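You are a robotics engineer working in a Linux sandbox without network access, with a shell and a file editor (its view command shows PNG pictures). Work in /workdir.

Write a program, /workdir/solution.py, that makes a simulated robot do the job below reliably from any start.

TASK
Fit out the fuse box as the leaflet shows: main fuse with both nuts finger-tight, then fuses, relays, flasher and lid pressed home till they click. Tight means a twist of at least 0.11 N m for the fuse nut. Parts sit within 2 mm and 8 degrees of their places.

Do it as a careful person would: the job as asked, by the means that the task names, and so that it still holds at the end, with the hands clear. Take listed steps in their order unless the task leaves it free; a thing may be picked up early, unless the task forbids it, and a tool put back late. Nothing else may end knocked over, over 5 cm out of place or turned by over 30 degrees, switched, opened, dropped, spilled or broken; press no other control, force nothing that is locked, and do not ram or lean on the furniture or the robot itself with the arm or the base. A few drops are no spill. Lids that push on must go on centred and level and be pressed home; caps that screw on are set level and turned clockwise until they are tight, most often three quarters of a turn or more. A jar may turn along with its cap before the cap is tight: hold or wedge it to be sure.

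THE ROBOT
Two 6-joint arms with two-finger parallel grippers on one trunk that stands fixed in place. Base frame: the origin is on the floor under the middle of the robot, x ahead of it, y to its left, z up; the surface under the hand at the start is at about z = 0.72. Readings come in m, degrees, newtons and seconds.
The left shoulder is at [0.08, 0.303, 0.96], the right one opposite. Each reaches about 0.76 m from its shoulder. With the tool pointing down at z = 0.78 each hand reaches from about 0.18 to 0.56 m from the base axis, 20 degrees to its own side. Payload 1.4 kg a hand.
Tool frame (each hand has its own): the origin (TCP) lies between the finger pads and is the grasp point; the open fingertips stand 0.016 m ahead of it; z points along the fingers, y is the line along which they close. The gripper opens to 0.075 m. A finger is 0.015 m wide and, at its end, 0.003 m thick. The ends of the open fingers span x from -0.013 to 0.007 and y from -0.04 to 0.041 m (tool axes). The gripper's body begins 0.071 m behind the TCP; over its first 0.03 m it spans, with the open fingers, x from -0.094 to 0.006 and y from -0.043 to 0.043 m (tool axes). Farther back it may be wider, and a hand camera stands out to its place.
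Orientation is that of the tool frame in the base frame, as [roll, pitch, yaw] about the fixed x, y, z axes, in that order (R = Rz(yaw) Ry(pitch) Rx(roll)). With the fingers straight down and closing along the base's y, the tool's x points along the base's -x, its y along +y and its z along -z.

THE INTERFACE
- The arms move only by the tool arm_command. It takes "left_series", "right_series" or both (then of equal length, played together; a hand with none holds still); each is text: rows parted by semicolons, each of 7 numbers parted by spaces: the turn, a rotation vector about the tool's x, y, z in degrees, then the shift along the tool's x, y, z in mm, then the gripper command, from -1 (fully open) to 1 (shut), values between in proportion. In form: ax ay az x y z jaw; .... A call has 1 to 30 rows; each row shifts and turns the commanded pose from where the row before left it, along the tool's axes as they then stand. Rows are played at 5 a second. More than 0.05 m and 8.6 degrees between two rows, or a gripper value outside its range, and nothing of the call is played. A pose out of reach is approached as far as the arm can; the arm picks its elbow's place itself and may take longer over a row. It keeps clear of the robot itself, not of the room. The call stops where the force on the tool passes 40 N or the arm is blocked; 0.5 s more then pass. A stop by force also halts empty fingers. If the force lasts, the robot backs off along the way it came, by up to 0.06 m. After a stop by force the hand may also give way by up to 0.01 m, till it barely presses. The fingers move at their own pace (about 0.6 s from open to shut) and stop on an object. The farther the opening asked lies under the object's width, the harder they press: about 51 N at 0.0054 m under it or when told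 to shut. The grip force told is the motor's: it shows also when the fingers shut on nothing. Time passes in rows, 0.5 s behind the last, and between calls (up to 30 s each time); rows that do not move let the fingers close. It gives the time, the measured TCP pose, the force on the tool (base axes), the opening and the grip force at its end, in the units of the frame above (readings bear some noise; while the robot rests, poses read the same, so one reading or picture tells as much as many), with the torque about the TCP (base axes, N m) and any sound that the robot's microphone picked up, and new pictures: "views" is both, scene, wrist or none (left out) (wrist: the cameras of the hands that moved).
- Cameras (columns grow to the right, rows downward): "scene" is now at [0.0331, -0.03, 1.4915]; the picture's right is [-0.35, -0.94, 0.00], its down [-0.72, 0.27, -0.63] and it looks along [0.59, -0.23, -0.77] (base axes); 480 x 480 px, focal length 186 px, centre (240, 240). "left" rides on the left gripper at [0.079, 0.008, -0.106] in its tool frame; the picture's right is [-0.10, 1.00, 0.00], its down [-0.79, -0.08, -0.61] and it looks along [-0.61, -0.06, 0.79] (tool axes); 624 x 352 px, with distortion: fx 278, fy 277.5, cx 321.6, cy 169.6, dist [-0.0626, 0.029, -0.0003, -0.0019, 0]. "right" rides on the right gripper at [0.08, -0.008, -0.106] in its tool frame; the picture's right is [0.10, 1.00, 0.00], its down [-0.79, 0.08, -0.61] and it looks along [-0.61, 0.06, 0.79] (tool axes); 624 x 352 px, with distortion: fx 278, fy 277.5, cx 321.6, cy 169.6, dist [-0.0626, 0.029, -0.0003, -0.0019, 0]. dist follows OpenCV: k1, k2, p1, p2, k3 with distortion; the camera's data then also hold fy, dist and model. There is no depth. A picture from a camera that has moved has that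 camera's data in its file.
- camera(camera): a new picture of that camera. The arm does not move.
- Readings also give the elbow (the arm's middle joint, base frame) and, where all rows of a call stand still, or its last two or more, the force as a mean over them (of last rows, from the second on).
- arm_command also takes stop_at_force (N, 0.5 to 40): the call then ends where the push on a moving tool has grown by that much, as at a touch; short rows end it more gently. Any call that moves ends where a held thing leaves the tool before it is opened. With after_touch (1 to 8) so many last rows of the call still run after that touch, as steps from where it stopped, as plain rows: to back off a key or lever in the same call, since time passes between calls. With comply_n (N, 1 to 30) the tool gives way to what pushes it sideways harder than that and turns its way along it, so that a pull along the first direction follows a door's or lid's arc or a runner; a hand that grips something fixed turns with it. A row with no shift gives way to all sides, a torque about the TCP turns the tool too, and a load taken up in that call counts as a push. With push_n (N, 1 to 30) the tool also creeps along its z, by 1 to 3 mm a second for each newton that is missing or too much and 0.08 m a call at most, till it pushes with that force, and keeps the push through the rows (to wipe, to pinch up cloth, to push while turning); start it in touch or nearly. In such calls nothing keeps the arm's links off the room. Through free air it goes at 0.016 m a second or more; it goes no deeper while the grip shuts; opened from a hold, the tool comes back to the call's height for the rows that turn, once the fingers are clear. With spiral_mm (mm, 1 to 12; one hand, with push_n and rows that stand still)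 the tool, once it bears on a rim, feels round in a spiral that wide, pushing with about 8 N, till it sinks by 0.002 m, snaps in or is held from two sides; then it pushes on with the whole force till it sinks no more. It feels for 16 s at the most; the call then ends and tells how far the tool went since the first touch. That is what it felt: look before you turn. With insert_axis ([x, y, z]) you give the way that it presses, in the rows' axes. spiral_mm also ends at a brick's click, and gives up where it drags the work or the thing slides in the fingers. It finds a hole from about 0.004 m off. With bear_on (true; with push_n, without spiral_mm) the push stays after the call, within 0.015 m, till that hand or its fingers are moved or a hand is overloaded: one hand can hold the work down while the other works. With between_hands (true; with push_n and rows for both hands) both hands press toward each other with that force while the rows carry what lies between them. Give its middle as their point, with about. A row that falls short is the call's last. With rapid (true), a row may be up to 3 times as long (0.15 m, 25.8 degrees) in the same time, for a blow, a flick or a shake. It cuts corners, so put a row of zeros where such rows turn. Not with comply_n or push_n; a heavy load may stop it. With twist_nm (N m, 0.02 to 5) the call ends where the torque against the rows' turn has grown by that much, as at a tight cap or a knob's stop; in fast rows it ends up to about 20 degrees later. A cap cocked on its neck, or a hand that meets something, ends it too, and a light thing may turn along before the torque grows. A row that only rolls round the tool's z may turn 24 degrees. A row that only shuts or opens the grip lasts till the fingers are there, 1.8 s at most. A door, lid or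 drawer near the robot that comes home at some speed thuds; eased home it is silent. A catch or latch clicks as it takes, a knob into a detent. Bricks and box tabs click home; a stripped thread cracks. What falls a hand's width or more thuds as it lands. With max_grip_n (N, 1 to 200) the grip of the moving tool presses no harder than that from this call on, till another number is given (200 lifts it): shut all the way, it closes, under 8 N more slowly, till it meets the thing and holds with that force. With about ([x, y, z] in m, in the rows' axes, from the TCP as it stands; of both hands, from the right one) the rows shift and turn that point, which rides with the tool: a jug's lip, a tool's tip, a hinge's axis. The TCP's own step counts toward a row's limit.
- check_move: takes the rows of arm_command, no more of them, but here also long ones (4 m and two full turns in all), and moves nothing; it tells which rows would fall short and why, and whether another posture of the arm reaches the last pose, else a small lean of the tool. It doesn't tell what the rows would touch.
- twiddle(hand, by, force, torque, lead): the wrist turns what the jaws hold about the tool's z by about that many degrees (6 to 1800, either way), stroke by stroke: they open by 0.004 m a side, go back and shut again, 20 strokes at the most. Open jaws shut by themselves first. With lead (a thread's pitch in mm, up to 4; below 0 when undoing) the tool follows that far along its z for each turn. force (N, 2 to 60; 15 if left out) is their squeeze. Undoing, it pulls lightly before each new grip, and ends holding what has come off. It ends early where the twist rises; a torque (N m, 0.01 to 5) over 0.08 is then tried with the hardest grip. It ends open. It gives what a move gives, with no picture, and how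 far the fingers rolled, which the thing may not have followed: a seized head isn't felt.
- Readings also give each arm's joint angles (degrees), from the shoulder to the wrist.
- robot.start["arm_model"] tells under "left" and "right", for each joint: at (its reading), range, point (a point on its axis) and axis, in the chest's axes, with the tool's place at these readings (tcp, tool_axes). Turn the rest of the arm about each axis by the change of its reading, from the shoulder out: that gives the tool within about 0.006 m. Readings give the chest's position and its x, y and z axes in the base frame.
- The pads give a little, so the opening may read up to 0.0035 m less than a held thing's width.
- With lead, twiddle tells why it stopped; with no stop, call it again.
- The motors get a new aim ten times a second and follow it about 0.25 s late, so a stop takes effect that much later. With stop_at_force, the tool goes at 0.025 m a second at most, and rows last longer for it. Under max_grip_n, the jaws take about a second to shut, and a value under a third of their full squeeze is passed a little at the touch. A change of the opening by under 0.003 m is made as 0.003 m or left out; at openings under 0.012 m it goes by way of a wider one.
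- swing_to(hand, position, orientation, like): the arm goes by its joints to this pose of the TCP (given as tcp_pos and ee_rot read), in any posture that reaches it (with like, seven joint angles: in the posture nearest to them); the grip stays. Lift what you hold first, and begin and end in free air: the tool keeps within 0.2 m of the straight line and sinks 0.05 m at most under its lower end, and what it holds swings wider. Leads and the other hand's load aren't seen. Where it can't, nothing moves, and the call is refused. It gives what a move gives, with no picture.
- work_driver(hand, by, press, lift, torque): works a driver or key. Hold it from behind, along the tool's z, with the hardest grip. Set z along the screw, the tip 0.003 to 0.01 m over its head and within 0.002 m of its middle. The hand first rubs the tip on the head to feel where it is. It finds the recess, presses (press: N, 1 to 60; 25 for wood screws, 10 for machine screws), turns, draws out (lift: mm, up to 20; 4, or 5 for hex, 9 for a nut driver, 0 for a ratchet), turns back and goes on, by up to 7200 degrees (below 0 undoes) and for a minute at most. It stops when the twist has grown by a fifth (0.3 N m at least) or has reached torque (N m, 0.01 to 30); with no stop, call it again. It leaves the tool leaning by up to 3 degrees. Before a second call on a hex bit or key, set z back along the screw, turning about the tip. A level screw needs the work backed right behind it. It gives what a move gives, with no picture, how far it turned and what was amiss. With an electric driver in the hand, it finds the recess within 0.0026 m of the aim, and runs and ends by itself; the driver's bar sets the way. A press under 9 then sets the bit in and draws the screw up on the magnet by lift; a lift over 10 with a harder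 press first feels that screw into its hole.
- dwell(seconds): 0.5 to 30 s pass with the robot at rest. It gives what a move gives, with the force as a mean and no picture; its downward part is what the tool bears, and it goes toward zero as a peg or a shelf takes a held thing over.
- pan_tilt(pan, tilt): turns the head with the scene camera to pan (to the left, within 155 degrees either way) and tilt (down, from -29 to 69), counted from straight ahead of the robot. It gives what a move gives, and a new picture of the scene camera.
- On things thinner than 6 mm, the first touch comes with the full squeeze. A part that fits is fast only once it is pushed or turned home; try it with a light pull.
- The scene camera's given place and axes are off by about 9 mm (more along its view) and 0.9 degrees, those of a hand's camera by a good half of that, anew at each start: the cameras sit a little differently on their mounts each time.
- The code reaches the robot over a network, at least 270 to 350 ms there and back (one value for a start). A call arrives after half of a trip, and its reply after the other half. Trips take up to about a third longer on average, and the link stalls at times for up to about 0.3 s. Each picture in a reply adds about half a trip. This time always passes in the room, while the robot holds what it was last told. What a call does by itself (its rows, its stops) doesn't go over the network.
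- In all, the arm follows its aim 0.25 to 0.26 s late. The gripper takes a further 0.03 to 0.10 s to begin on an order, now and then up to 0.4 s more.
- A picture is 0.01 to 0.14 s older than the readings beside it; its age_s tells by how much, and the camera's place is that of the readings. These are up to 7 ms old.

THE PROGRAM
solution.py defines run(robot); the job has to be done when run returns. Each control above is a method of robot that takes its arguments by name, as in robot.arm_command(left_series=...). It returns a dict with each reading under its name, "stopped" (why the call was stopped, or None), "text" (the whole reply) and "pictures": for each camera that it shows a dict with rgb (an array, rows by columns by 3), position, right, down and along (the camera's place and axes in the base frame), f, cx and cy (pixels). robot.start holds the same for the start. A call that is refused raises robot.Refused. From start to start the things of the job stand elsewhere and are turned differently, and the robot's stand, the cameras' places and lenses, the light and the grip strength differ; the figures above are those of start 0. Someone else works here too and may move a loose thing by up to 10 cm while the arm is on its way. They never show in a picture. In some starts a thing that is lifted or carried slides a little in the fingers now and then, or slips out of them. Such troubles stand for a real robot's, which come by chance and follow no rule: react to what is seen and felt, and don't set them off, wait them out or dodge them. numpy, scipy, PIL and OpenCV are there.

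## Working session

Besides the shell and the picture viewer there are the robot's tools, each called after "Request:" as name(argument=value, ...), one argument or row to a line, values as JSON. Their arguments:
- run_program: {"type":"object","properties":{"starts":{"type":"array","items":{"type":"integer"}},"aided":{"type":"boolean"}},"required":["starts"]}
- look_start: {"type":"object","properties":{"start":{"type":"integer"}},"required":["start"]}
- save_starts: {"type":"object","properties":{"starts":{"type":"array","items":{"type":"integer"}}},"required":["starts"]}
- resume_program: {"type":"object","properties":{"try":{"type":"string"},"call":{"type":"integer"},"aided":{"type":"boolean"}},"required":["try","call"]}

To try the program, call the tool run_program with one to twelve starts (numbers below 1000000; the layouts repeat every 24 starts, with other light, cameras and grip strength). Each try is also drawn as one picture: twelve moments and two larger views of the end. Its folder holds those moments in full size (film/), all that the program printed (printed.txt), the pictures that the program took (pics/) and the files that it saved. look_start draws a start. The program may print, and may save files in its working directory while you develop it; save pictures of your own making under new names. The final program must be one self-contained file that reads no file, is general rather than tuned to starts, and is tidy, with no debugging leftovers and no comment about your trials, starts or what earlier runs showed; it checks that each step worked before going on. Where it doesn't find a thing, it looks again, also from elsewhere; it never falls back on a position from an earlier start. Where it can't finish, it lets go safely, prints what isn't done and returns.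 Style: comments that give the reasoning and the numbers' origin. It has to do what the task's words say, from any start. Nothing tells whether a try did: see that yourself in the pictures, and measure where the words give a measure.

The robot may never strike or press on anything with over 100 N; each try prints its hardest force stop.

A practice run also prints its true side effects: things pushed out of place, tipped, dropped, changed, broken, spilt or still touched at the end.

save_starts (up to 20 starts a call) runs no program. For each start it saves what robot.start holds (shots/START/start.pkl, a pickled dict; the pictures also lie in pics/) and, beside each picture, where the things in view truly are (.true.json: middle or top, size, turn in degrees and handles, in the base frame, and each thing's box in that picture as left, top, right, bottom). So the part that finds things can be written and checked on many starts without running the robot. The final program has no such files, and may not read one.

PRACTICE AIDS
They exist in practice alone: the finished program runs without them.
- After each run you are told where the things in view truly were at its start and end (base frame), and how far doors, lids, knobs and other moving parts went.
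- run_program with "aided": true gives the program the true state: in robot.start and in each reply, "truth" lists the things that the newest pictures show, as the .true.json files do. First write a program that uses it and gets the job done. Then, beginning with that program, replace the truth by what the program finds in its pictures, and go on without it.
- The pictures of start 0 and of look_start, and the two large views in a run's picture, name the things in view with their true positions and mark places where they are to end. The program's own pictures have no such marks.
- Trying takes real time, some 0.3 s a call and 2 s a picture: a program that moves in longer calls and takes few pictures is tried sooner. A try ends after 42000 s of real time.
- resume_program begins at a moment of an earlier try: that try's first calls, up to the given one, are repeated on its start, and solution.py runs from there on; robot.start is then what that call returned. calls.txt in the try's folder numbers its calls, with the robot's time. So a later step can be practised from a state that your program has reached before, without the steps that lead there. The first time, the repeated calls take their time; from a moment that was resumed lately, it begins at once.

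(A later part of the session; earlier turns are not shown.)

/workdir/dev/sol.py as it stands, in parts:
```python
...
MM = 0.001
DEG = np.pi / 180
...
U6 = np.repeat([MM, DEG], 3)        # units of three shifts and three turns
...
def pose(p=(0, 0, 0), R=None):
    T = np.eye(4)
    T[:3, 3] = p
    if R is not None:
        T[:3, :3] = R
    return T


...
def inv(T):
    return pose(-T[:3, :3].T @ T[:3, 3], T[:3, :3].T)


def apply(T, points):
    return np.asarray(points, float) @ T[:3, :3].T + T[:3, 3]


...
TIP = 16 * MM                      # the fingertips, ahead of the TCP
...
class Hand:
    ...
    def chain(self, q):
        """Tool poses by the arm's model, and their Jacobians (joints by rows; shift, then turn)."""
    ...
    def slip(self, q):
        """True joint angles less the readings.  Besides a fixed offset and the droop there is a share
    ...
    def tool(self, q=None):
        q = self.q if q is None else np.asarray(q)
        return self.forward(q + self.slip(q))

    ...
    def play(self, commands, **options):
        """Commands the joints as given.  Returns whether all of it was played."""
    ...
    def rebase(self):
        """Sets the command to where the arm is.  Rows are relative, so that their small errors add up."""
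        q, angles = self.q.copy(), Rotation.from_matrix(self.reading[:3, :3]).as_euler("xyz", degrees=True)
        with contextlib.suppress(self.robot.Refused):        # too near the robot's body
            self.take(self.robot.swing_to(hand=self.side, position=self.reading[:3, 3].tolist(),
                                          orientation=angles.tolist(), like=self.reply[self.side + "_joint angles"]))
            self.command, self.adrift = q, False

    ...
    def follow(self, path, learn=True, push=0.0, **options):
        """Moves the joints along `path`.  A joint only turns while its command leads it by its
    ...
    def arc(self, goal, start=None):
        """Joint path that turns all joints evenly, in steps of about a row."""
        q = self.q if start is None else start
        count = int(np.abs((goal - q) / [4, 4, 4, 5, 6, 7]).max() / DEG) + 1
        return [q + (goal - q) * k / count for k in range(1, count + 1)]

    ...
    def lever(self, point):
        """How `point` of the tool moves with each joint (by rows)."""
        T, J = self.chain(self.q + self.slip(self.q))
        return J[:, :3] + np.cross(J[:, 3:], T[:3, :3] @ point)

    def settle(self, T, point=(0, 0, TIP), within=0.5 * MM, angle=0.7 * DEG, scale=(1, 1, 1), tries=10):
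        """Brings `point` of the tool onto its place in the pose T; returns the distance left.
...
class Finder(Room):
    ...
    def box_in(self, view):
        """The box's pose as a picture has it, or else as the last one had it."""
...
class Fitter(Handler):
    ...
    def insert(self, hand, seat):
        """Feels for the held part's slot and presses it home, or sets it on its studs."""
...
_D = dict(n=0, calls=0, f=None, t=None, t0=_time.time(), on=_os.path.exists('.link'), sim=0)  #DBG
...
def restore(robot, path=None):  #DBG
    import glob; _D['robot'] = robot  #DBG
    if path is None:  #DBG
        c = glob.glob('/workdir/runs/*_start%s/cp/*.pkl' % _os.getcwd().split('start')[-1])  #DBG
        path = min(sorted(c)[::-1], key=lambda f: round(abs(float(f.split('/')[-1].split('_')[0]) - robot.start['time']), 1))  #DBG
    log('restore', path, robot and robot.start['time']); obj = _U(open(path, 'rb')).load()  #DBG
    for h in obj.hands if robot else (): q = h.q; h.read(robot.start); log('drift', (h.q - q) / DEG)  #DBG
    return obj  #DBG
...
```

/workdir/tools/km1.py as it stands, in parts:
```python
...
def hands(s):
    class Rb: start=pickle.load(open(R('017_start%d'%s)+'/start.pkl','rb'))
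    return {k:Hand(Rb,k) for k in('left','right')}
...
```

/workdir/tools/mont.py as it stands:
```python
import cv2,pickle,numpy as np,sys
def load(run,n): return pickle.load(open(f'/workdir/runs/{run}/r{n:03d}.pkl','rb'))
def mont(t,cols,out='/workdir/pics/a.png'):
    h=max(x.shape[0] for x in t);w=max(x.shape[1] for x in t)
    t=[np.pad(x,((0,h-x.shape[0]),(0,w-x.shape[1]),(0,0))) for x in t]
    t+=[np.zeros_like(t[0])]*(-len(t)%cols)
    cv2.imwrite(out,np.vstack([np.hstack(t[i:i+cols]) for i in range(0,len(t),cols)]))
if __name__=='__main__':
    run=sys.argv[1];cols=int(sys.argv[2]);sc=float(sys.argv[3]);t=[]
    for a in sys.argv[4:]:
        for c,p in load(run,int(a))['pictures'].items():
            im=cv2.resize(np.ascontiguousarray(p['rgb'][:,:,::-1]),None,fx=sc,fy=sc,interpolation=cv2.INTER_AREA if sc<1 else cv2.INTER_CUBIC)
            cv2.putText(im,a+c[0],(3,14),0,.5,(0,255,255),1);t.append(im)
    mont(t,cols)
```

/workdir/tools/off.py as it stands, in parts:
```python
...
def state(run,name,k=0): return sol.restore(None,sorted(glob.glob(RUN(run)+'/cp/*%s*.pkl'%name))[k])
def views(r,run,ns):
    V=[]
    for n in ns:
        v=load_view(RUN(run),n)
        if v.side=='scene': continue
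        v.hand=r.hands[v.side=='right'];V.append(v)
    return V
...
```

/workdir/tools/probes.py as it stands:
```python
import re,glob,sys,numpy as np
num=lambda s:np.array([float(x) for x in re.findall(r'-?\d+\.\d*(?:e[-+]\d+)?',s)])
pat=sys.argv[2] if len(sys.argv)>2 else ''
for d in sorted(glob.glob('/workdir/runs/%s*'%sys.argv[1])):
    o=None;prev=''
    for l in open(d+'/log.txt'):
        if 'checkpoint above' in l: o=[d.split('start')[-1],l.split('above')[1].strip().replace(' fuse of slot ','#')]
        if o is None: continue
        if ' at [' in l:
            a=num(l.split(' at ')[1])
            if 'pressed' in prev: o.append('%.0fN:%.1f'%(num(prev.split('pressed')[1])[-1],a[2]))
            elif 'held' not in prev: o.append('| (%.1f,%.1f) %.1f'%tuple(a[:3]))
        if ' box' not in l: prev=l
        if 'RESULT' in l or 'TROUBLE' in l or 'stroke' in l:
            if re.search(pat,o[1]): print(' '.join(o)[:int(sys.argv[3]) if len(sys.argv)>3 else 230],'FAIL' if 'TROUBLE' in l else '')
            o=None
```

```bash
cd /workdir; for s in 18 11 23 19 10; do echo "== $s"; tools/story 036_start$s 'TROUBLE|RESULT|PICK|DRAG|LAY|PICTURE|checkpoint found' 130; done
```

```text
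== 18
== 036_start18
[42 13 105] PICTURE short None [-0.45 -2.35 3.26 -0.83 0.84 -0.05]
[150 49 323] PICTURE short None [-64.96 18.27 -32.19 8.95 -6.43 10.19]
[379 123 874] checkpoint found
[379 123 874] PICK 10 A#1 left [0 1 -0] [1 0 0] 40 0 0.0051 0.0351
[394 125 921] TROUBLE the fingers missed the 10 A#1 
[411 129 951] PICK 10 A#1 left [0 1 -0] [1 0 0] 40 0 0.0051 0.0351
[430 131 985] LAY 10 A#1 [0.28 -0.04 0.72] [0 1 -0]
[440 131 1008] PICK 10 A#1 right [0 1 -0] [-1 0 0] 0 0 0.0051 0.0351
[551 171 1220] RESULT 10 A#1
[551 171 1220] PICK 30 A#5 left [0 1 -0] [-1 0 0] 40 0 0.0051 0.0351
[570 173 1260] LAY 30 A#5 [0.3 -0.06 0.72] [0 1 -0]
[578 173 1280] PICK 30 A#5 right [0 1 -0] [-1 0 0] 0 0 0.0051 0.0351
[640 189 1405] RESULT 30 A#5
[640 189 1405] PICK lid left [0 0 1] [-1 0 0] 0 0 0.0115 0.0305
[682 202 1492] RESULT lid
== 11
== 036_start11
[228 75 490] checkpoint found
[228 75 490] PICK horn relay left [0 -1 0] [1 0 0] 50 0 0.0147 0.0440
[248 77 540] LAY horn relay [0.34 -0.04 0.73] [0 -1 0]
[256 77 560] PICK horn relay right [0 -1 0] [1 0 0] 0 0 0.0210 0.0440
[322 101 687] RESULT horn relay
[322 101 687] DRAG 20 A#8 right [-57.96 -15.53 0 ] [6.67 91.28 23.89 18.44 87.94 89.38] [-0 0.74 -0.67]
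[353 108 754] DRAG 20 A#8 right [-57.96 -15.53 0 ] [6.54 91.45 23.49 18.65 88.03 89.45] [-0 0.74 -0.67]
[367 110 778] TROUBLE out of the right arm's reach 
[384 114 806] DRAG 20 A#8 right [-57.96 -15.53 0 ] [6.61 91.47 23.46 18.67 88.03 89.45] [-0 0.74 -0.67]
[394 116 823] TROUBLE out of the right arm's reach 
[411 120 850] DRAG 20 A#8 right [-57.96 -15.53 0 ] [6.57 91.44 23.53 18.62 88.03 89.45] [-0 0.74 -0.67]
[422 122 870] TROUBLE out of the right arm's reach 
[428 122 884] PICK lid left [0 0 1] [0 1 0] 20 0 0.0115 0.0660
[579 167 1164] RESULT lid
== 23
== 036_start23
[230 75 500] checkpoint found
[230 75 500] PICK 10 A#4 right [0 0 1] [0 1 0] 0 0 0.0070 0.0211
[248 77 546] TROUBLE the right arm was stopped: stopped in row 9 (right hand): the held thing left the tool; the commanded pose is
[264 81 571] PICK 10 A#4 right [0 0 1] [0 1 0] 10 0 0.0070 0.0211
[293 87 625] TROUBLE the right arm was stopped: stopped in row 4 (right hand): the force on the tool passed its limit at 40 N (the
[297 87 631] LAY 10 A#4 [0.32 -0.02 0.73] [-0 -0 1]
[327 91 695] PICK 10 A#4 right [0 1 -0] [0 0 -1] 40 12 0.0051 0.0348
[349 93 734] LAY 10 A#4 [0.32 -0.02 0.72] [0 1 -0]
[365 93 766] PICK 10 A#4 left [0 1 -0] [-1 0 0] 0 0 0.0051 0.0351
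[371 94 786] TROUBLE the 10 A#4 is not where it was 
[377 94 800] PICK 20 A#3 right [0 1 -0] [1 0 0] 15 0 0.0051 0.0351
[404 96 847] TROUBLE the fingers missed the 20 A#3 
[421 100 873] DRAG 20 A#3 right [-0 -25 0] [11.91 62.49 63.52 52.54 90.63 84.87] [-0 -0 -1]
[425 101 886] TROUBLE the 20 A#3 is not where it was 
[442 105 911] PICK 20 A#3 right [0 1 -0] [1 0 0] 0 0 0.0036 0.0351
[470 107 959] TROUBLE the fingers missed the 20 A#3 
[476 107 971] PICK lid left [-0 -0 1] [-1 0 0] 0 0 0.0115 0.0305
[486 109 991] LAY lid [0.46 0.22 0.77] [-0 -0 1]
[495 109 1011] PICK lid left [-0 -0 1] [0 1 0] 0 0 0.0115 0.0660
[510 111 1037] LAY lid [0.46 0.22 0.77] [-0 -0 1]
[516 111 1049] PICK lid left [-0 -0 1] [0 1 0] 0 0 0.0115 0.0660
[532 113 1072] LAY lid [0.46 0.22 0.77] [-0 -0 1]
[540 113 1087] PICK lid left [0 0 1] [1 0 0] 30 0 0.0115 0.0305
[667 160 1312] RESULT lid
== 19
== 036_start19
[379 125 797] checkpoint found
[379 125 797] DRAG 20 A#8 right [-77.94 -45 0 ] [14.17 57.25 73.65 48.08 89.22 26.12] [-0 0 -1]
[407 132 872] PICK 20 A#8 right [0 1 -0] [0 0 -1] 15 0 0.0051 0.0288
[422 134 901] TROUBLE the fingers missed the 20 A#8 
[439 138 929] PICK 20 A#8 right [0 0 1] [0 1 0] 0 0 0.0070 0.0211
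[443 139 938] TROUBLE the 20 A#8 lies otherwise than it seemed 
[459 143 962] PICK 20 A#8 right [0 0 1] [0 -1 0] 10 0 0.0070 0.0211
[478 145 994] TROUBLE the fingers missed the 20 A#8 
[484 145 1006] PICK flasher left [-0.21 0.98 -0 ] [-0.98 -0.21 0 ] 15 0 0.0210 0.0438
[501 147 1037] LAY flasher [0.3 0 0.73] [-0.21 0.98 0 ]
[510 147 1055] PICK flasher left [-0.21 0.98 0 ] [-0.98 -0.21 0 ] 0 0 0.0210 0.0439
[588 171 1194] RESULT flasher
[588 171 1194] PICK lid left [-0 -0 1] [0 1 0] 0 0 0.0115 0.0660
[602 173 1222] LAY lid [0.34 0.1 0.77] [-0 -0 1]
[611 173 1239] PICK lid right [0 0 1] [0 1 0] 20 0 0.0115 0.0660
[656 187 1321] RESULT lid
== 10
== 036_start10
[229 75 525] checkpoint found
[229 75 525] PICK 15 A#6 left [0 1 -0] [-1 0 0] 12 0 0.0051 0.0351
[297 98 667] RESULT 15 A#6
[297 98 667] PICK fan relay right [0 -1 0] [0 0 1] 30 0 0.0210 0.0520
[310 100 692] LAY fan relay [0.36 0.02 0.73] [0 -1 0]
[318 100 714] PICK fan relay right [0 -1 0] [1 0 0] 0 0 0.0210 0.0440
[405 132 878] RESULT fan relay
[405 132 878] PICK lid left [0 0 1] [0 -1 0] 30 0 0.0115 0.0660
[589 191 1224] TROUBLE the lid did not click 
[721 232 1517] PICTURE short None [1.13 0.55 -0.91 -1.85 -3.26 -0.36]
[724 233 1522] PICTURE short None [-2.3 0.42 -1.94 -6.67 6.02 -0.37]
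[727 234 1527] PICTURE short None [-1.26 -0.53 -1.3 -11.54 4.13 -3.44]
[731 235 1539] PICTURE short stopped in row 29 (right hand): the force on the tool passed its limit at 40 N (the readings are from
[748 240 1582] PICTURE short stopped in row 29 (right hand): the force on the tool passed its limit at 40 N (the readings are from
```

```bash
cd /workdir && for s in 16 3 12; do echo "== $s"; tools/story 036_start$s 'TROUBLE|RESULT|PICK|DRAG|LAY|PICTURE|checkpoint found' 130; done; grep -E "stroke|turn" runs/036_start16/log.txt | sed 's/\[[^]]*\] *$//' | cut -c1-60 | awk '{ if ($4=="stroke") printf "\n%s %s %s:", $3,$5,$6; else printf " %s/%s", $6*1000,$7 }' | head -40
```

```text
== 16
== 036_start16
[232 75 532] checkpoint found
[232 75 532] PICK main fuse left [-0 -0 1] [1 0 0] 15 0 0.0120 0.0340
[248 77 582] LAY main fuse [0.32 0 0.73] [-0 -0 1]
[256 77 599] PICK main fuse right [0 0 1] [1 0 0] 0 0 0.0120 0.0340
[297 93 680] RESULT main fuse
[297 93 680] PICK left nut right [0 0 1] [0 -1 0] 0 0 0.0100 0.0290
[535 155 1274] TROUBLE the right arm was stopped: stopped in row 6 (right hand): the held thing left the tool; the commanded pose 
[569 166 1344] RESULT left nut
[569 166 1344] PICK right nut right [0 -0 1] [0 1 0] 30 0 0.0100 0.0290
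[587 168 1378] LAY right nut [0.32 0 0.72] [0 -0 1]
[598 168 1403] PICK right nut right [0 0 1] [0 -1 0] 0 0 0.0100 0.0290
== 3
== 036_start3
[230 75 522] checkpoint found
[230 75 522] PICK main fuse left [-0 -0 1] [-1 0 0] 0 0 0.0120 0.0340
[250 77 573] TROUBLE the fingers missed the main fuse 
[267 81 604] PICK main fuse left [1 -0 -0] [0 -1 0] -20 0 0.0160 0.0420
[287 83 639] LAY main fuse [0.26 0.02 0.73] [1 -0 -0]
[294 83 654] PICK main fuse left [1 -0 -0] [0 -1 0] -20 0 0.0160 0.0420
[307 85 676] LAY main fuse [0.26 0.02 0.73] [1 -0 -0]
[314 85 690] PICK main fuse left [1 -0 -0] [0 -1 0] -20 0 0.0160 0.0420
[325 87 708] LAY main fuse [0.26 0.02 0.73] [1 -0 -0]
[332 87 722] PICK main fuse left [1 -0 -0] [0 -1 0] -20 0 0.0160 0.0420
[345 89 744] LAY main fuse [0.26 0.02 0.73] [1 -0 -0]
[352 89 757] PICK main fuse left [1 -0 -0] [0 -1 0] -20 0 0.0160 0.0420
[368 91 784] LAY main fuse [0.26 0.02 0.73] [1 -0 -0]
[378 91 802] PICK main fuse left [1 -0 -0] [0 -1 0] -20 0 0.0160 0.0420
[390 93 822] LAY main fuse [0.26 0.02 0.73] [1 -0 -0]
[399 93 839] TROUBLE the main fuse could not be brought to its seat 
[418 97 884] PICK main fuse right [0 0 1] [-1 0 0] 0 0 0.0120 0.0340
[463 116 969] RESULT main fuse
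[463 116 969] PICK left nut right [0 0 1] [0 1 0] 0 0 0.0100 0.0290
[703 181 1566] TROUBLE the right arm was stopped: stopped in row 4 (right hand): the held thing left the tool; the commanded pose 
[730 187 1623] TROUBLE the right arm was stopped: stopped in row 5 (right hand): the held thing left the tool; the commanded pose 
[762 195 1688] RESULT left nut
[762 195 1688] PICK right nut right [0 0 1] [-0.87 0.5 0 ] 10 0 0.0100 0.0290
== 12
== 036_start12
[231 75 498] checkpoint found
[231 75 498] PICK main fuse left [-0 -0 1] [1 0 0] 15 0 0.0120 0.0340
[245 77 536] LAY main fuse [0.32 0 0.73] [-0 -0 1]
[254 77 553] PICK main fuse right [0 0 1] [0 1 0] 40 0 0.0105 0.0420
[288 88 619] RESULT main fuse
[288 88 619] PICK left nut right [0 0 1] [-0.87 -0.5 0 ] 40 0 0.0100 0.0290
[751 327 1485] TROUBLE the fingers missed the nut 

750] 0 235: 12.3/0.40 12.3/0.26 12.3/0.45 12.3/0.47
803] 240 235: 12/0.47 12/0.19 12/0.45 12/0.58
855] 480 240: 12/0.53 12/-0.05 12/0.38 12/0.55
896] 720 230: 12.3/0.28 12.3/0.02 12.3/0.35 12.3/0.64
948] 960 240: 12/0.36 12.3/-0.12 12.3/0.53 12.3/0.62
991] 1200 230: 12/0.19 12/0.10 12/0.47 12/0.22
1038] 1440 180: 12.3/0.21 12.3/0.00 12/0.09
1076] 1620 180: 12/0.41 12/0.25 12/-0.08
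1125] 1800 180: 12/0.46 12/0.42 12/0.52 12/0.43 12/0.34 12/0.35 12/0.43 12/0.64 12/0.59 12/0.65 12/0.39 12/0.54
1183] 1980 180: 12/0.29 12/0.43 12/0.62 12/0.42 12/0.52 12/0.41 12/0.42 12/0.77 12/0.75 12/0.62 12/0.52 12/0.49
1245] 2160 180: 12/0.20 12/0.39 12/0.52 12.3/1.18
1285] 2160 180: 13.8/0.82
1313] 2160 180: 13.8/1.02
1477] 0 235: 12.3/0.83 12.3/0.53 12.3/0.37 12.3/0.40
1525] 240 235: 12.3/0.45 12.3/0.45 12.3/0.26 12.3/0.73
1572] 480 240: 12.3/0.32 12.3/0.26 12.3/0.57 12.3/0.87
1618] 720 240: 12/0.52 12.3/0.19 12/0.42 12/0.66
```

```bash
cd /workdir && t(){ awk -v a=$2 -v b=$3 '$1>=a && $1<=b' runs/$1/trace.txt | sed -E 's/ +/ /g; s/\[ /[/g; s/ [0-9]+\/[0-9]+ / /; s/stopped in row/ST/' | cut -c1-${4:-190}; }; declare -f t > tools/t.sh; t 036_start16 532 537 230; echo; t 036_start3 700 704; t 036_start3 726 731;  t 036_start3 745 762;  grep -E "stroke|turn" runs/036_start12/log.txt | sed 's/\[[^]]*\] *$//' | cut -c1-60 | awk '{ if ($4=="stroke") printf "\n%s %s %s:", $3,$5,$6; else printf " %s/%s", $6*1000,$7 }' | head -40
```

```text
532 1268.4 send r tip [499.88 -215.96 761.33] q [2.78 33.52 115.9 -1.01 59.28 -47.3 ] F [-1.3 0. 1. ] M [-0.06 -0.01 0.05] op 0.012 27.8 
533 1270.8 send r tip [499.7 -216.66 761.11] q [4.99 30.92 122.19 -11.81 67.69 -31.27] F [-1.1 -1.3 0.4] M [0. -0.04 0.21] op 0.0123 30.1 
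534 1273.0 send r tip [497.45 -219.22 767.08] q [7.81 28. 126.1 -16.79 78.7 -14.91] F [-4.2 -0.1 4.6] M [0.02 -0.03 -0.01] op 0.0 0.5 ST 6 (right hand): the held thing left the tool; the commanded pose is now the measured one stop
535 1274.1 rebase r tip [497.49 -219.52 767.08] q [7.77 28. 126.1 -16.79 78.72 -14.89] F [-2.3 -0.4 5. ] M [-0.02 0.02 -0.01] op 0.0 0.5 
536 1275.3 send l tip [251.78 360.8 936.25] q [-10.47 -8.79 118.63 68.1 92.98 -26.7 ] F [0.6 0.2 0.6] M [0. 0. 0.02] op 0.0291 0.0 
537 1276.9 send l tip [251.78 360.8 936.25] q [-10.47 -8.79 118.63 68.1 92.98 -26.7 ] F [0.84 0.05 -0.22] M [-0.01 0.03 -0.04] op 0.0291 0.1 

700 1560.7 send r tip [474.63 -65.45 762.44] q [24.01 56.79 66.9 58.01 61.36 -95.9 ] F [-1.84 -0.27 -0.2 ] M [0.05 -0.07 0.01] op 0.0121 28.5 
701 1563.0 send r tip [476.51 -65.53 762.9 ] q [23.99 51.4 77.09 44.82 61.58 -79.47] F [3.1 -0.6 2.9] M [0.02 0.09 0.22] op 0.0125 31.2 
702 1565.2 send r tip [477.29 -68.04 768.18] q [24.18 46.08 86.08 33.1 63.92 -63. ] F [-2.6 -0.8 2.6] M [0.03 0.02 -0.03] op 0.0 23.5 ST 4 (right hand): the held thing left the tool; the com
703 1566.3 rebase r tip [477.58 -68.56 768.14] q [24.11 46.09 86.09 33.11 63.91 -63.09] F [-0.4 -0.1 2.1] M [0.04 0. -0.01] op 0.0 23.7 
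704 1567.4 send l tip [248.01 359.09 936.89] q [-13.47 -10.6 119.93 67.32 87.77 -28.11] F [1.5 -0.7 0.2] M [0.03 -0.01 -0.02] op 0.0371 0.1 
726 1615.2 send r tip [475.96 -65.87 762.91] q [23.88 56.89 66.61 58.11 61.31 -95.89] F [1.6 0.8 0.1] M [-0.01 0. -0.03] op 0.0187 0.1 
727 1617.3 send r tip [475.26 -65.83 762.92] q [23.91 56.88 66.61 58.24 61.31 -95.86] F [1.43 0.55 0.68] M [-0.1 0.03 -0.05] op 0.0121 30.0 
728 1619.5 send r tip [475.92 -64.96 762.89] q [24.01 51.17 77.58 44.4 61.38 -79.7 ] F [-0.2 -1.3 2.2] M [0.03 0.07 0.24] op 0.0125 31.7 
729 1621.7 send r tip [477.19 -67.66 768.38] q [24.21 45.91 86.41 32.5 63.99 -61.58] F [-1.4 0.2 2.1] M [0. -0.02 0.02] op 0.0 2.6 ST 5 (right hand): the held thing left the tool; the comman
730 1622.7 rebase r tip [477.36 -67.95 768.37] q [24.17 45.91 86.41 32.49 64.01 -61.5 ] F [-1. -0.4 2.6] M [0.01 -0.01 0.02] op 0.0 2.5 
731 1623.8 send l tip [248.04 359.21 936.52] q [-13.5 -10.59 120.01 67.22 87.78 -28.08] F [1. 0.3 1. ] M [0.02 -0.02 0. ] op 0.0371 0.1 
745 1651.9 send r tip [474.73 -65.4 761.7 ] q [24.02 57.09 66.5 58.2 61.36 -95.36] F [1.43 -0.48 1.26] M [-0.01 0.04 -0.1 ] op 0.0125 28.6 
746 1654.3 send r tip [476.04 -64.76 761.64] q [24.07 51.17 77.88 43.88 61.51 -79.47] F [0.2 -0.1 2.4] M [-0.03 -0.07 0.14] op 0.0129 30.5 
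747 1656.5 send r tip [476.72 -65.73 761.99] q [24.48 46.4 87.21 30.9 64. -62.22] F [0.3 -0.7 0.1] M [0.01 -0.06 0.14] op 0.0137 28.7 
748 1658.2 send r tip [476.78 -66.38 761.92] q [24.39 46.41 87.22 30.91 64. -61.89] F [0.45 -0.41 -0.09] M [-0.03 -0.03 0.01] op 0.0187 0.2 
749 1661.3 send r tip [474.23 -65. 773.67] q [23.98 55.54 66.64 59.25 61.12 -95.42] F [-1.6 0.3 -1.4] M [-0.01 0.01 0.01] op 0.0187 0.1 
750 1666.2 send r tip [474.21 -64.97 771.43] q [24.02 55.89 66.49 59.29 61.21 -96.03] F [0. -0.4 0.1] M [0.02 0. 0.01] op 0.0187 0.0 
751 1667.3 rebase r tip [474.4 -64.74 771.34] q [24.03 55.89 66.51 59.21 61.2 -96.1 ] F [0.2 0.4 0.1] M [0.01 0.01 0.06] op 0.0187 0.0 
752 1669.0 send r tip [475.33 -65.53 767.48] q [23.89 56.64 66.02 59.21 61.17 -96.09] F [-0.3 -0.4 0.1] M [-0.01 0.03 0.04] op 0.0187 0.0 
753 1670.0 send r tip [475.28 -65.47 767.48] q [23.9 56.64 66.03 59.21 61.17 -96.09] F [-0.21 0.12 -0.18] M [0.01 -0.02 0.01] op 0.0187 0.1 
754 1672.0 send r tip [474.91 -66.44 761.41] q [23.81 57. 66.8 58.1 61.17 -96.09] F [1.3 0.6 -0.5] M [0.03 0.01 -0.02] op 0.0187 0.0 
755 1673.4 send r tip [475.07 -66.28 761.53] q [23.83 56.98 66.79 58.07 61.21 -96.11] F [-0.2 -0.4 0.1] M [-0.03 -0.01 0.01] op 0.0187 0.0 
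756 1675.6 send r tip [474.87 -65.7 761.44] q [23.89 56.99 66.81 58. 61.17 -96.02] F [0.53 -0.24 0.2 ] M [-0.05 0.05 -0.16] op 0.0125 26.1 
757 1677.9 send r tip [475.87 -64.96 761.25] q [24.1 50.99 78.31 43.53 61.61 -79.9 ] F [-1.5 -1.6 -0.8] M [0.01 -0.02 0.16] op 0.0129 29.0 
758 1680.2 send r tip [476.89 -65.95 761.42] q [24.48 46.67 86.78 31.29 64.11 -61.99] F [-0.9 -0.1 0.2] M [0. -0.03 0.11] op 0.0137 28.0 
759 1682.0 send r tip [476.82 -66.37 761.39] q [24.42 46.67 86.79 31.3 64.11 -61.7 ] F [-0.14 -0.31 -0.01] M [-0.03 -0.02 0.01] op 0.0187 0.1 
760 1685.0 send r tip [473.16 -65.5 772.27] q [24.02 55.61 66.83 59.23 61.22 -95.51] F [-2.6 -1. 0.6] M [0.04 -0.03 -0.01] op 0.0187 0.1 
761 1686.1 send r tip [473.22 -65.56 772.33] q [24.01 55.61 66.82 59.23 61.22 -95.51] F [-2.16 -0.26 0.04] M [0. -0.02 -0.03] op 0.0187 0.0 
762 1688.2 send r tip [479.89 -66.12 799.72] q [23.61 53.8 63.7 63.29 61.25 -96.18] F [0.7 0.1 0.1] M [0.01 0.02 -0.02] op 0.0187 0.0 

976] 0 110: 12.1/0.20 12.1/0.56
1020] 120 110: 12.1/0.39 12.1/0.48
1062] 240 110: 12.1/0.06 12.1/0.70
1094] 360 110: 12.2/0.08 12.2/0.56
1139] 480 110: 12.1/-0.03 12.1/0.25
1178] 600 110: 12/0.20 12/0.18
1209] 720 110: 12.2/-0.02 12.2/0.20
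1250] 840 45: 12.2/0.26
1285] 900 60: 12.1/-0.01
1336] 960 60: 11.8/0.39
1372] 1020 60: 12.1/0.18
1401] 1080 60: 12/-0.04
1450] 1140 60:
1495] 1140 60: 12.2/-0.21
1532] 1200 60:
```

```bash
cd /workdir && source tools/t.sh; python3 tools/probes.py 036_start12 nut 900; sed -n '/stroke 1080/,/TROUBLE/p' runs/036_start12/log.txt | sed -E 's/ +/ /g; s/\[ /[/g' | cut -c1-150 | tail -36; t 036_start12 748 751
```

```text
12 left nut | (0.0,0.1) 13.8 6N:13.9 5N:13.8 | (0.8,0.6) 14.2 5N:14.3 5N:14.3 | (1.4,-0.1) 14.1 5N:14.1 5N:14.1 | (-1.7,0.6) 14.2 4N:14.2 4N:14.1 | (-1.0,-0.1) 14.3 6N:14.3 5N:14.3 | (3.1,0.6) 14.2 5N:14.2 5N:14.2 | (0.7,1.9) 13.9 6N:14.0 5N:13.9 | (1.3,0.3) 14.1 4N:14.2 5N:14.2 | (-1.2,0.9) 15.0 5N:15.0 5N:15.0 | (-1.0,-0.6) 7.6 2N:7.5 
[705 305 1401] stroke 1080 60 [18.3 75.48 33.1 52.68 56.61 -53.98] [25.58 58.35 70.98 13.37 94.49 5.79]
[716 305 1420] settled 9 [1.38 -0.97 1.43]
[717 306 1421] box [0 1 2 7 8 9 10 11 12 14] [6.97 -10.1 2.03 -0.21 -0.04 -1.19]
[718 307 1422] box [0 1 2 3 4 7 9 10 11 12 14] [7.45 -11.3 2.42 -0.45 -0.17 -1.21]
[719 308 1424] box [1 2 3 4 7 8 10 11 12 14] [7.46 -10.41 2.28 -0.27 -0.2 -1.19]
[720 309 1426] box [1 2 4 7 8 9 10 11 12 13 14] [7.79 -9.72 0.76 -0.02 0.16 -0.77]
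[721 310 1428] box [0 1 2 3 4 8 9 10 11 12 14] [7.86 -11.74 2.56 -0.46 -0.12 -1.31]
[722 311 1430] box [2 3 7 8 9 10 11 12 13 14] [5.7 -10.31 2.75 -0.59 -0.2 -1.19]
[723 312 1431] box [1 2 7 8 9] [8. -11.47 1.85 -0.18 0.05 -1.1 ]
[724 313 1433] box [0 1 2 3 4 8 10 11 12 14] [7.18 -10.55 2.35 -0.39 -0.21 -1.17]
[725 314 1435] box [0 1 2 3 4 7 8 9 10 11 12 13 14] [6.81 -8.39 1.45 -0.01 -0.06 -0.91]
[726 315 1437] box [0 1 2 3 4 7 8 10 11 12 14] [5.83 -9.2 1.88 -0.38 -0.19 -1.01]
[727 316 1439] box [0 1 2 3 4 7 8 9 10 11 14] [5.92 -11.2 2.07 -0.58 -0.07 -1.23]
[727 316 1439] settled 10 [1.19 -1.15 0.83]
[729 316 1445] turn 5 0.0120 -0.04 [-0.5 0.6 2.9] 
[731 316 1450] stroke 1140 60 [18.3 75.5 33.12 52.65 56.61 -53.98] [25.58 58.37 70.98 13.34 94.49 5.79]
[739 316 1464] settled 6 [0.47 0.19 1.43]
[740 317 1465] box [0 1 2 8 9 10 11 12 14] [7.21 -10.92 2.34 -0.46 0.06 -1.17]
[741 318 1467] box [1 2 7 8 9 10 11 12 14] [6.78 -11.87 2.28 -0.67 -0.15 -1.66]
[742 319 1468] box [2 3 4 7 8 9 10 11 12 13 14] [4.9 -9.33 2.8 -0.53 -0.22 -0.84]
[743 320 1470] box [1 2 3 4 7 8 9 10 11 12 13 14] [5.93 -9.9 2.96 -0.53 -0.21 -1.03]
[744 321 1472] box [0 1 2 3 4 8 9 10 11 12 14] [8. -12.01 2.83 -0.44 -0.19 -1.37]
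[745 322 1474] box [2 3 4 7 8 9 10 11 12 13 14] [5.71 -10.09 2.93 -0.56 -0.21 -1.08]
[746 323 1476] box [1 2 3 4 7 8 9 10 11 12 13 14] [5.61 -7.42 0.94 -0.09 -0.14 -0.89]
[747 324 1478] box [0 1 2 3 4 7 8 9 10 11 12 13 14] [7.04 -9.61 2.18 -0.18 -0.11 -1.02]
[748 325 1480] box [1 2 3 4 7 9 10 11 12 13 14] [6.66 -9.24 2.17 -0.26 -0.2 -1.12]
[749 326 1482] box [0 1 2 3 4 7 8 9 10 11 12 14] [7.5 -9.87 2.12 -0.13 -0.14 -1.18]
[750 327 1483] box [1 2 7 8 9 10 11 12 14] [7.11 -12.17 2.54 -0.69 -0.08 -1.68]
[750 327 1483] settled 10 [-6.68 -3.28 -7.07]
[751 327 1485] TROUBLE the fingers missed the nut 
748 1480.0 send r tip [599.39 -61.76 768.02] q [17.17 75.2 32.81 53.22 57.19 -54.38] F [-3.3 -0.4 0.1] M [-0.01 0. 0.05] op 0.019 0.0 
749 1481.5 send r tip [595.53 -58.92 765.35] q [17.52 75.18 33.38 53.17 57.11 -54.41] F [-0.3 0. 0.8] M [-0.03 -0.01 0.03] op 0.0191 0.6 
750 1482.9 send r tip [603.49 -59.44 774.48] q [17.27 75.17 31.58 53.49 57.19 -54.4 ] F [-0.4 -0.3 -0.1] M [0.02 -0.06 0.01] op 0.019 0.1 
751 1485.2 send r tip [599.08 -59.22 771.44] q [17.3 75.08 32.39 53.6 56.79 -54.33] F [3.13 0.45 3.03] M [-0.04 0.05 -0.01] op 0.0001 0.1 
```

```bash
cd /workdir && cat > /tmp/t2.py <<'E'
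import sys;sys.path.insert(0,'tools')
from off import *
run='036_start12'; r=state(run,'trouble'); h=r.hands[1]; h.box=r.box
print(h.errors[:6]/DEG,h.errors[6:12]/U6,h.foot/MM,h.tilt/DEG, h.edge[1]/DEG,h.edge[-1]/DEG)
for v in views(r,run,list(range(306,328))):
    b=r.box_in(v); T=inv(b)@v.tool; M=inv(r.box)@v.tool
    print(v.n, v.q/DEG, 'seen',apply(T,(0,0,TIP))/MM,'model',apply(M,(0,0,TIP))/MM, (h.slip(v.q)/DEG)[1:4])
q=v.q; print(np.array([(apply(h.tool(q+e*1e-4),(0,0,TIP))-apply(h.tool(q),(0,0,TIP)))/1e-4 for e in np.eye(6)]).T*DEG/MM); h.q=q; print(h.lever((0,0,TIP)).T*DEG/MM)
E
python3 /tmp/t2.py | sed -E 's/ +/ /g; s/\[ /[/g'
```

```text
[-0.01 -0.03 0.01 -3.17 -1.91 -1.75] [-1.51 -0.31 -8.15 0.17 -0.42 -0.32] [-11.56 -0.21 0.32] [-0.32 -1.01 0. ] [0.26 1.99 0.42 1.65 1.84 0.89] [0.32 2.68 0.1 0.71 1.32 0.92]
306 [18.22 74.93 33.34 53.03 55.99 -54.01] seen [-8.02 -3.82 19.46] model [-1.14 -13.68 21.49] [-4.04 8.81 -7.33]
307 [17.21 75.27 32.99 53.21 56.77 -54. ] seen [-0.29 -12.56 16.3 ] model [6.85 -23.72 18.82] [-4.03 8.81 -7.33]
308 [16.92 75.21 33.12 53.23 56.79 -54.01] seen [1.26 -15.95 16.42] model [8.34 -26.3 18.78] [-4.03 8.81 -7.33]
309 [17.29 75.23 31.32 53.82 56.81 -53.99] seen [3.33 -10.6 26.66] model [11.06 -20.36 27.41] [-3.99 8.81 -7.31]
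310 [17.3 76.59 30.6 54.2 56.8 -53.93] seen [1.11 -10.09 14.51] model [8.71 -21.73 17.16] [-3.96 8.81 -7.33]
311 [16.97 75.19 33.8 53.21 56.78 -53.96] seen [0.15 -17.48 12.6 ] model [5.4 -27.54 15.49] [-4.05 8.81 -7.34]
312 [17.87 74.49 32.51 53.33 56.77 -53.99] seen [-1.82 -4.69 27.19] model [6.12 -16.04 29.05] [-4.03 8.81 -7.31]
313 [17.16 75.07 33.5 53.31 56.78 -54. ] seen [-1.44 -14.84 15.62] model [5.38 -25.25 18.06] [-4.04 8.81 -7.33]
314 [17.18 75.01 33.4 53.29 56.82 -53.99] seen [-0.62 -16.36 17.7 ] model [5.91 -24.74 19.15] [-4.04 8.81 -7.33]
315 [17.38 75.06 33.89 52.61 56.8 -53.99] seen [-0.7 -13.89 14.85] model [4.84 -22.98 16.83] [-4.05 8.81 -7.33]
316 [17.27 74.61 34.49 52.58 56.73 -53.99] seen [-1.31 -13.28 16.08] model [4.31 -24.28 18.28] [-4.07 8.81 -7.33]
317 [18.11 74.99 33.3 53.02 55.88 -54.37] seen [-7.48 -3.69 18.89] model [-0.32 -14.31 21.27] [-4.03 8.81 -7.33]
318 [17.89 74.68 34.39 51.6 55.92 -54.4 ] seen [-4.05 -3.64 17.85] model [2.58 -15.19 20.16] [-4.06 8.81 -7.32]
319 [16.88 74.17 35.69 51.22 57.2 -53.49] seen [3.89 -18.67 14.35] model [8.46 -27.92 17.33] [-4.1 8.81 -7.31]
320 [17.08 75.22 33.51 53.6 57.21 -54.42] seen [-0.06 -17.96 12.57] model [5.5 -27.74 15.69] [-4.04 8.81 -7.34]
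321 [17.39 75.21 33.52 53.11 57.19 -54.41] seen [-2.49 -12.35 13.34] model [5.18 -24.19 16.25] [-4.04 8.81 -7.33]
322 [16.89 74.92 33.9 53.09 57.11 -54.43] seen [2.28 -18.4 14.15] model [7.59 -28.39 17.27] [-4.05 8.81 -7.33]
323 [17.23 74.82 33.11 53.2 57.1 -54.41] seen [3.11 -16.31 21.32] model [8.42 -23.74 22.29] [-4.04 8.81 -7.32]
324 [17.58 75.54 32.83 53.12 57.16 -54.41] seen [-1.07 -11.96 14.45] model [5.72 -21.5 16.67] [-4.02 8.81 -7.33]
325 [17.17 75.2 32.81 53.22 57.19 -54.38] seen [2.78 -15.23 17.76] model [9.08 -24.45 20.01] [-4.03 8.81 -7.32]
326 [17.52 75.18 33.38 53.17 57.11 -54.41] seen [-2.57 -12.9 15.2 ] model [4.63 -22.68 17.34] [-4.04 8.81 -7.33]
327 [17.27 75.17 31.58 53.49 57.19 -54.4 ] seen [5.65 -9.11 23.81] model [12.46 -21.16 26.47] [-4. 8.81 -7.3 ]
[[-4.23 -3.03 -4.4 -3.9 1.31 -0.75]
 [9.57 -0.97 -1.31 -1.18 -2.73 0.14]
 [-0.05 -10.06 -5.35 -1.19 -1.17 -0.02]]
[[-4.2 -3.1 -4.52 -3.95 1.32 -0.75]
 [9.49 -0.94 -1.37 -1.2 -2.72 0.14]
 [0. -9.95 -5.59 -1.23 -1.17 -0.02]]
```

```bash
cd /workdir && cat tools/tau.py; grep -n "" runs/036_start12/calls.txt | sed -n '748,753p' | cut -c1-260; source tools/t.sh; t 036_start12 730 750 | cut -d' ' -f1,3,9-23
```

```text
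import sys;sys.path.insert(0,'/workdir/tools')
from off import *
num=lambda s:np.array([float(x) for x in re.findall(r'-?\d+\.\d*(?:e[-+]\d+)?',s)])
run,side,N=sys.argv[1],sys.argv[2],int(sys.argv[3])
r=state(run,'',-1); h=r.hands[side=='r']; D=[]
for l in open(RUN(run)+'/trace.txt'):
    m=re.search(r'^(\d+) .* (.) tip \[(.*?)\] q \[(.*?)\] F \[(.*?)\] M \[(.*?)\]',l)
    if m and m.group(2)==side:
        q=num(m.group(4))*DEG; J=h.chain(q)[1]; D.append(np.r_[int(m.group(1)),-J@np.r_[num(m.group(5)),num(m.group(6))]/STIFFNESS/DEG,q[2]/DEG])
D=np.array(D)
for i in range(0,len(D),N): print(np.median(D[i:i+N],0))
748:748 1474.2 s arm_command
749:749 1476.3 s arm_command
750:750 1478.2 s arm_command
751:751 1480.0 s arm_command
752:752 1481.5 s arm_command
753:753 1482.9 s arm_command
730 send q [25.68 58.41 70.43 14.43 93.99 5.86] F [0.35 0.51 0.68] M [0.01 0.04 0.05]
731 send q [18.28 74.52 32.32 54.02 56.84 -53.83] F [-3.3 -1.4 0.7] M [-0.02 -0.01 0.
732 send q [18.29 75.58 31. 55.61 56.42 -54.31] F [-2.1 -1.2 -0.2] M [0.05 -0.04 0.03]
733 rebase q [18.27 75.59 31. 55.6 56.42 -54.32] F [0.2 0.3 -0.5] M [-0.01 -0.01 0.01]
734 send ] q [18.31 75.2 32.11 54.62 56.37 -54.32] F [2.7 1.2 3. ] M [-0.01
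735 send q [18.3 75.16 31.89 54.01 56.4 -54.33] F [-3.8 -2.2 -0.1] M [0.05 -0.02 -0.05]
736 send q [18.37 75.19 31.81 53.92 56.22 -54.31] F [-1.5 -0.7 0.3] M [0.05 -0.03 0.04]
737 send q [18.26 75.17 33.29 52.72 55.98 -54.4 ] F [-2.8 -1.1 -0.9] M [0.04 -0.03
738 send q [18.29 73.63 36.04 51.34 55.86 -54.38] F [1.2 1.3 -0.2] M [0.02 0.03 0.02]
739 send q [18.1 74.99 33.3 53.02 55.89 -54.38] F [1.1 0.6 -1. ] M [0. 0.
740 send q [18.11 74.99 33.3 53.02 55.88 -54.37] F [0.58 0.11 0.26] M [0. 0.04 -0.01]
741 send q [17.89 74.68 34.39 51.6 55.92 -54.4 ] F [4.7 1.8 1.3] M [0.03 -0.01
742 send q [16.88 74.17 35.69 51.22 57.2 -53.49] F [-0.9 1.2 -1.5] M [0.03 -0.02 0.02]
743 send ] q [17.08 75.22 33.51 53.6 57.21 -54.42] F [-2.3 -0.8 1.1] M [-0.01 0.
744 send q [17.39 75.21 33.52 53.11 57.19 -54.41] F [-0.3 0.7 0.4] M [-0.02 0. -0.02]
745 send q [16.89 74.92 33.9 53.09 57.11 -54.43] F [-0.1 0.1 0.4] M [-0.03 0.04 0.02]
746 send ] q [17.23 74.82 33.11 53.2 57.1 -54.41] F [2.7 0.8 0.5] M [-0.01 0.01
747 send q [17.58 75.54 32.83 53.12 57.16 -54.41] F [-3.8 0. -0.1] M [-0.01 -0.03 -0.02]
748 send q [17.17 75.2 32.81 53.22 57.19 -54.38] F [-3.3 -0.4 0.1] M [-0.01 0. 0.05]
749 send q [17.52 75.18 33.38 53.17 57.11 -54.41] F [-0.3 0. 0.8] M [-0.03 -0.01 0.03]
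750 send q [17.27 75.17 31.58 53.49 57.19 -54.4 ] F [-0.4 -0.3 -0.1] M [0.02 -0.06
```

```bash
cd /workdir && cat > dev/e13.py <<'E'

def run(robot):
    import glob
    s = int(_os.getcwd().split('start')[-1]); r = restore(robot, glob.glob('/workdir/runs/036_start%d/cp/*calibrated*' % s)[0]); _D['limit'] = 8 * 60
    rec = []; rng = np.random.default_rng(0)
    for h in r.hands: h.command = h.q.copy()
    h = r.hands[1]; play = h.play
    def play2(c, **o):
        q0, c0 = h.q.copy(), h.command.copy(); ok = play(c, **o)
        rec.append(dict(q0=q0, c0=c0, c=np.array(c), q=h.q.copy(), F=np.r_[h.force, h.moment], J=h.chain(h.q)[1], Jt=h.chain(h.q + h.slip(h.q))[1], tag=tag, text=h.reply['text'])); return ok
    h.play = play2
    try:
        for q in ([17.3, 62, 33, 53, 57, -54], [17.3, 48, 60, 40, 57, -54]):
            tag = 'go'; h.follow(h.arc(np.array(q) * DEG)); h.rebase(); T = h.tool()
            for k in range(6):
                tag = 'settle%d' % k; h.settle(pose(rng.normal(0, 2 * MM, 3)) @ T, tries=6)
            for j in (1, 2, 3):
                for sg in (1, -1):
                    tag = 'step'; q = h.q.copy(); q[j] += sg * 3 * DEG; h.play([q] * 5)
                    tag = 'rest'; h.play([h.q.copy()] * 3)
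    except _Stop: print('time')
    _pk.dump(rec, open('rec.pkl', 'wb'))
E
tools/build dev/e13.py
```

```text
(no output)
```

Request:
run_program(
  starts=[12],
)

```text
start 12: the program ran to its end; ended at 150 s after 93 calls; force stops 0; side effects: none; picture: runs/037_start12/film.png
truly, at the start (base frame, m): main fuse middle [0.539, 0.206, 0.726], turned 22.0 degrees; ten amp fuse middle [0.317, -0.158, 0.722], turned 65.0 degrees; fifteen amp fuse middle [0.675, -0.315, 0.722], turned -158.0 degrees; twenty amp fuse middle [0.48, 0.077, 0.722], turned 140.0 degrees; ten amp fuse middle [0.479, 0.032, 0.722], turned 174.0 degrees; thirty amp fuse middle [0.404, 0.074, 0.722], turned -160.0 degrees; five amp fuse middle [0.344, -0.219, 0.722], turned 79.0 degrees; twenty amp fuse middle [0.392, -0.404, 0.722], turned 65.0 degrees; horn relay middle [0.42, -0.037, 0.734], turned 60.0 degrees; fan relay middle [0.763, -0.31, 0.734], turned -35.0 degrees; pump relay middle [0.736, 0.055, 0.734], turned 80.0 degrees; flasher unit middle [0.34, -0.289, 0.734], turned -89.0 degrees; cartridge fuse middle [0.398, -0.288, 0.726], turned 83.0 degrees; cartridge fuse middle [0.752, -0.226, 0.726], turned -178.0 degrees; fuse nut middle [0.459, -0.073, 0.725], turned -160.0 degrees; fuse nut middle [0.578, 0.315, 0.725], turned -161.0 degrees
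truly, at the end (base frame, m): main fuse middle [0.539, 0.206, 0.726], turned 22.0 degrees; fifteen amp fuse middle [0.675, -0.315, 0.722], turned -158.0 degrees; twenty amp fuse middle [0.48, 0.077, 0.722], turned 140.0 degrees; ten amp fuse middle [0.479, 0.032, 0.722], turned 174.0 degrees; thirty amp fuse middle [0.404, 0.074, 0.722], turned -160.0 degrees; horn relay middle [0.42, -0.037, 0.734], turned 60.0 degrees; fan relay middle [0.763, -0.31, 0.734], turned -35.0 degrees; pump relay middle [0.736, 0.055, 0.734], turned 80.0 degrees; flasher unit middle [0.34, -0.289, 0.734], turned -89.0 degrees; cartridge fuse middle [0.752, -0.226, 0.726], turned -178.0 degrees; fuse nut middle [0.459, -0.073, 0.725], turned -160.0 degrees; fuse nut middle [0.578, 0.315, 0.725], turned -161.0 degrees; fuse box lid middle [0.716, 0.219, 0.749], turned 144.0 degrees; fuse block middle [0.542, -0.285, 0.728], turned -105.0 degrees; fuse box leaflet middle [0.94, -0.077, 0.853], turned -104.0 degrees
```

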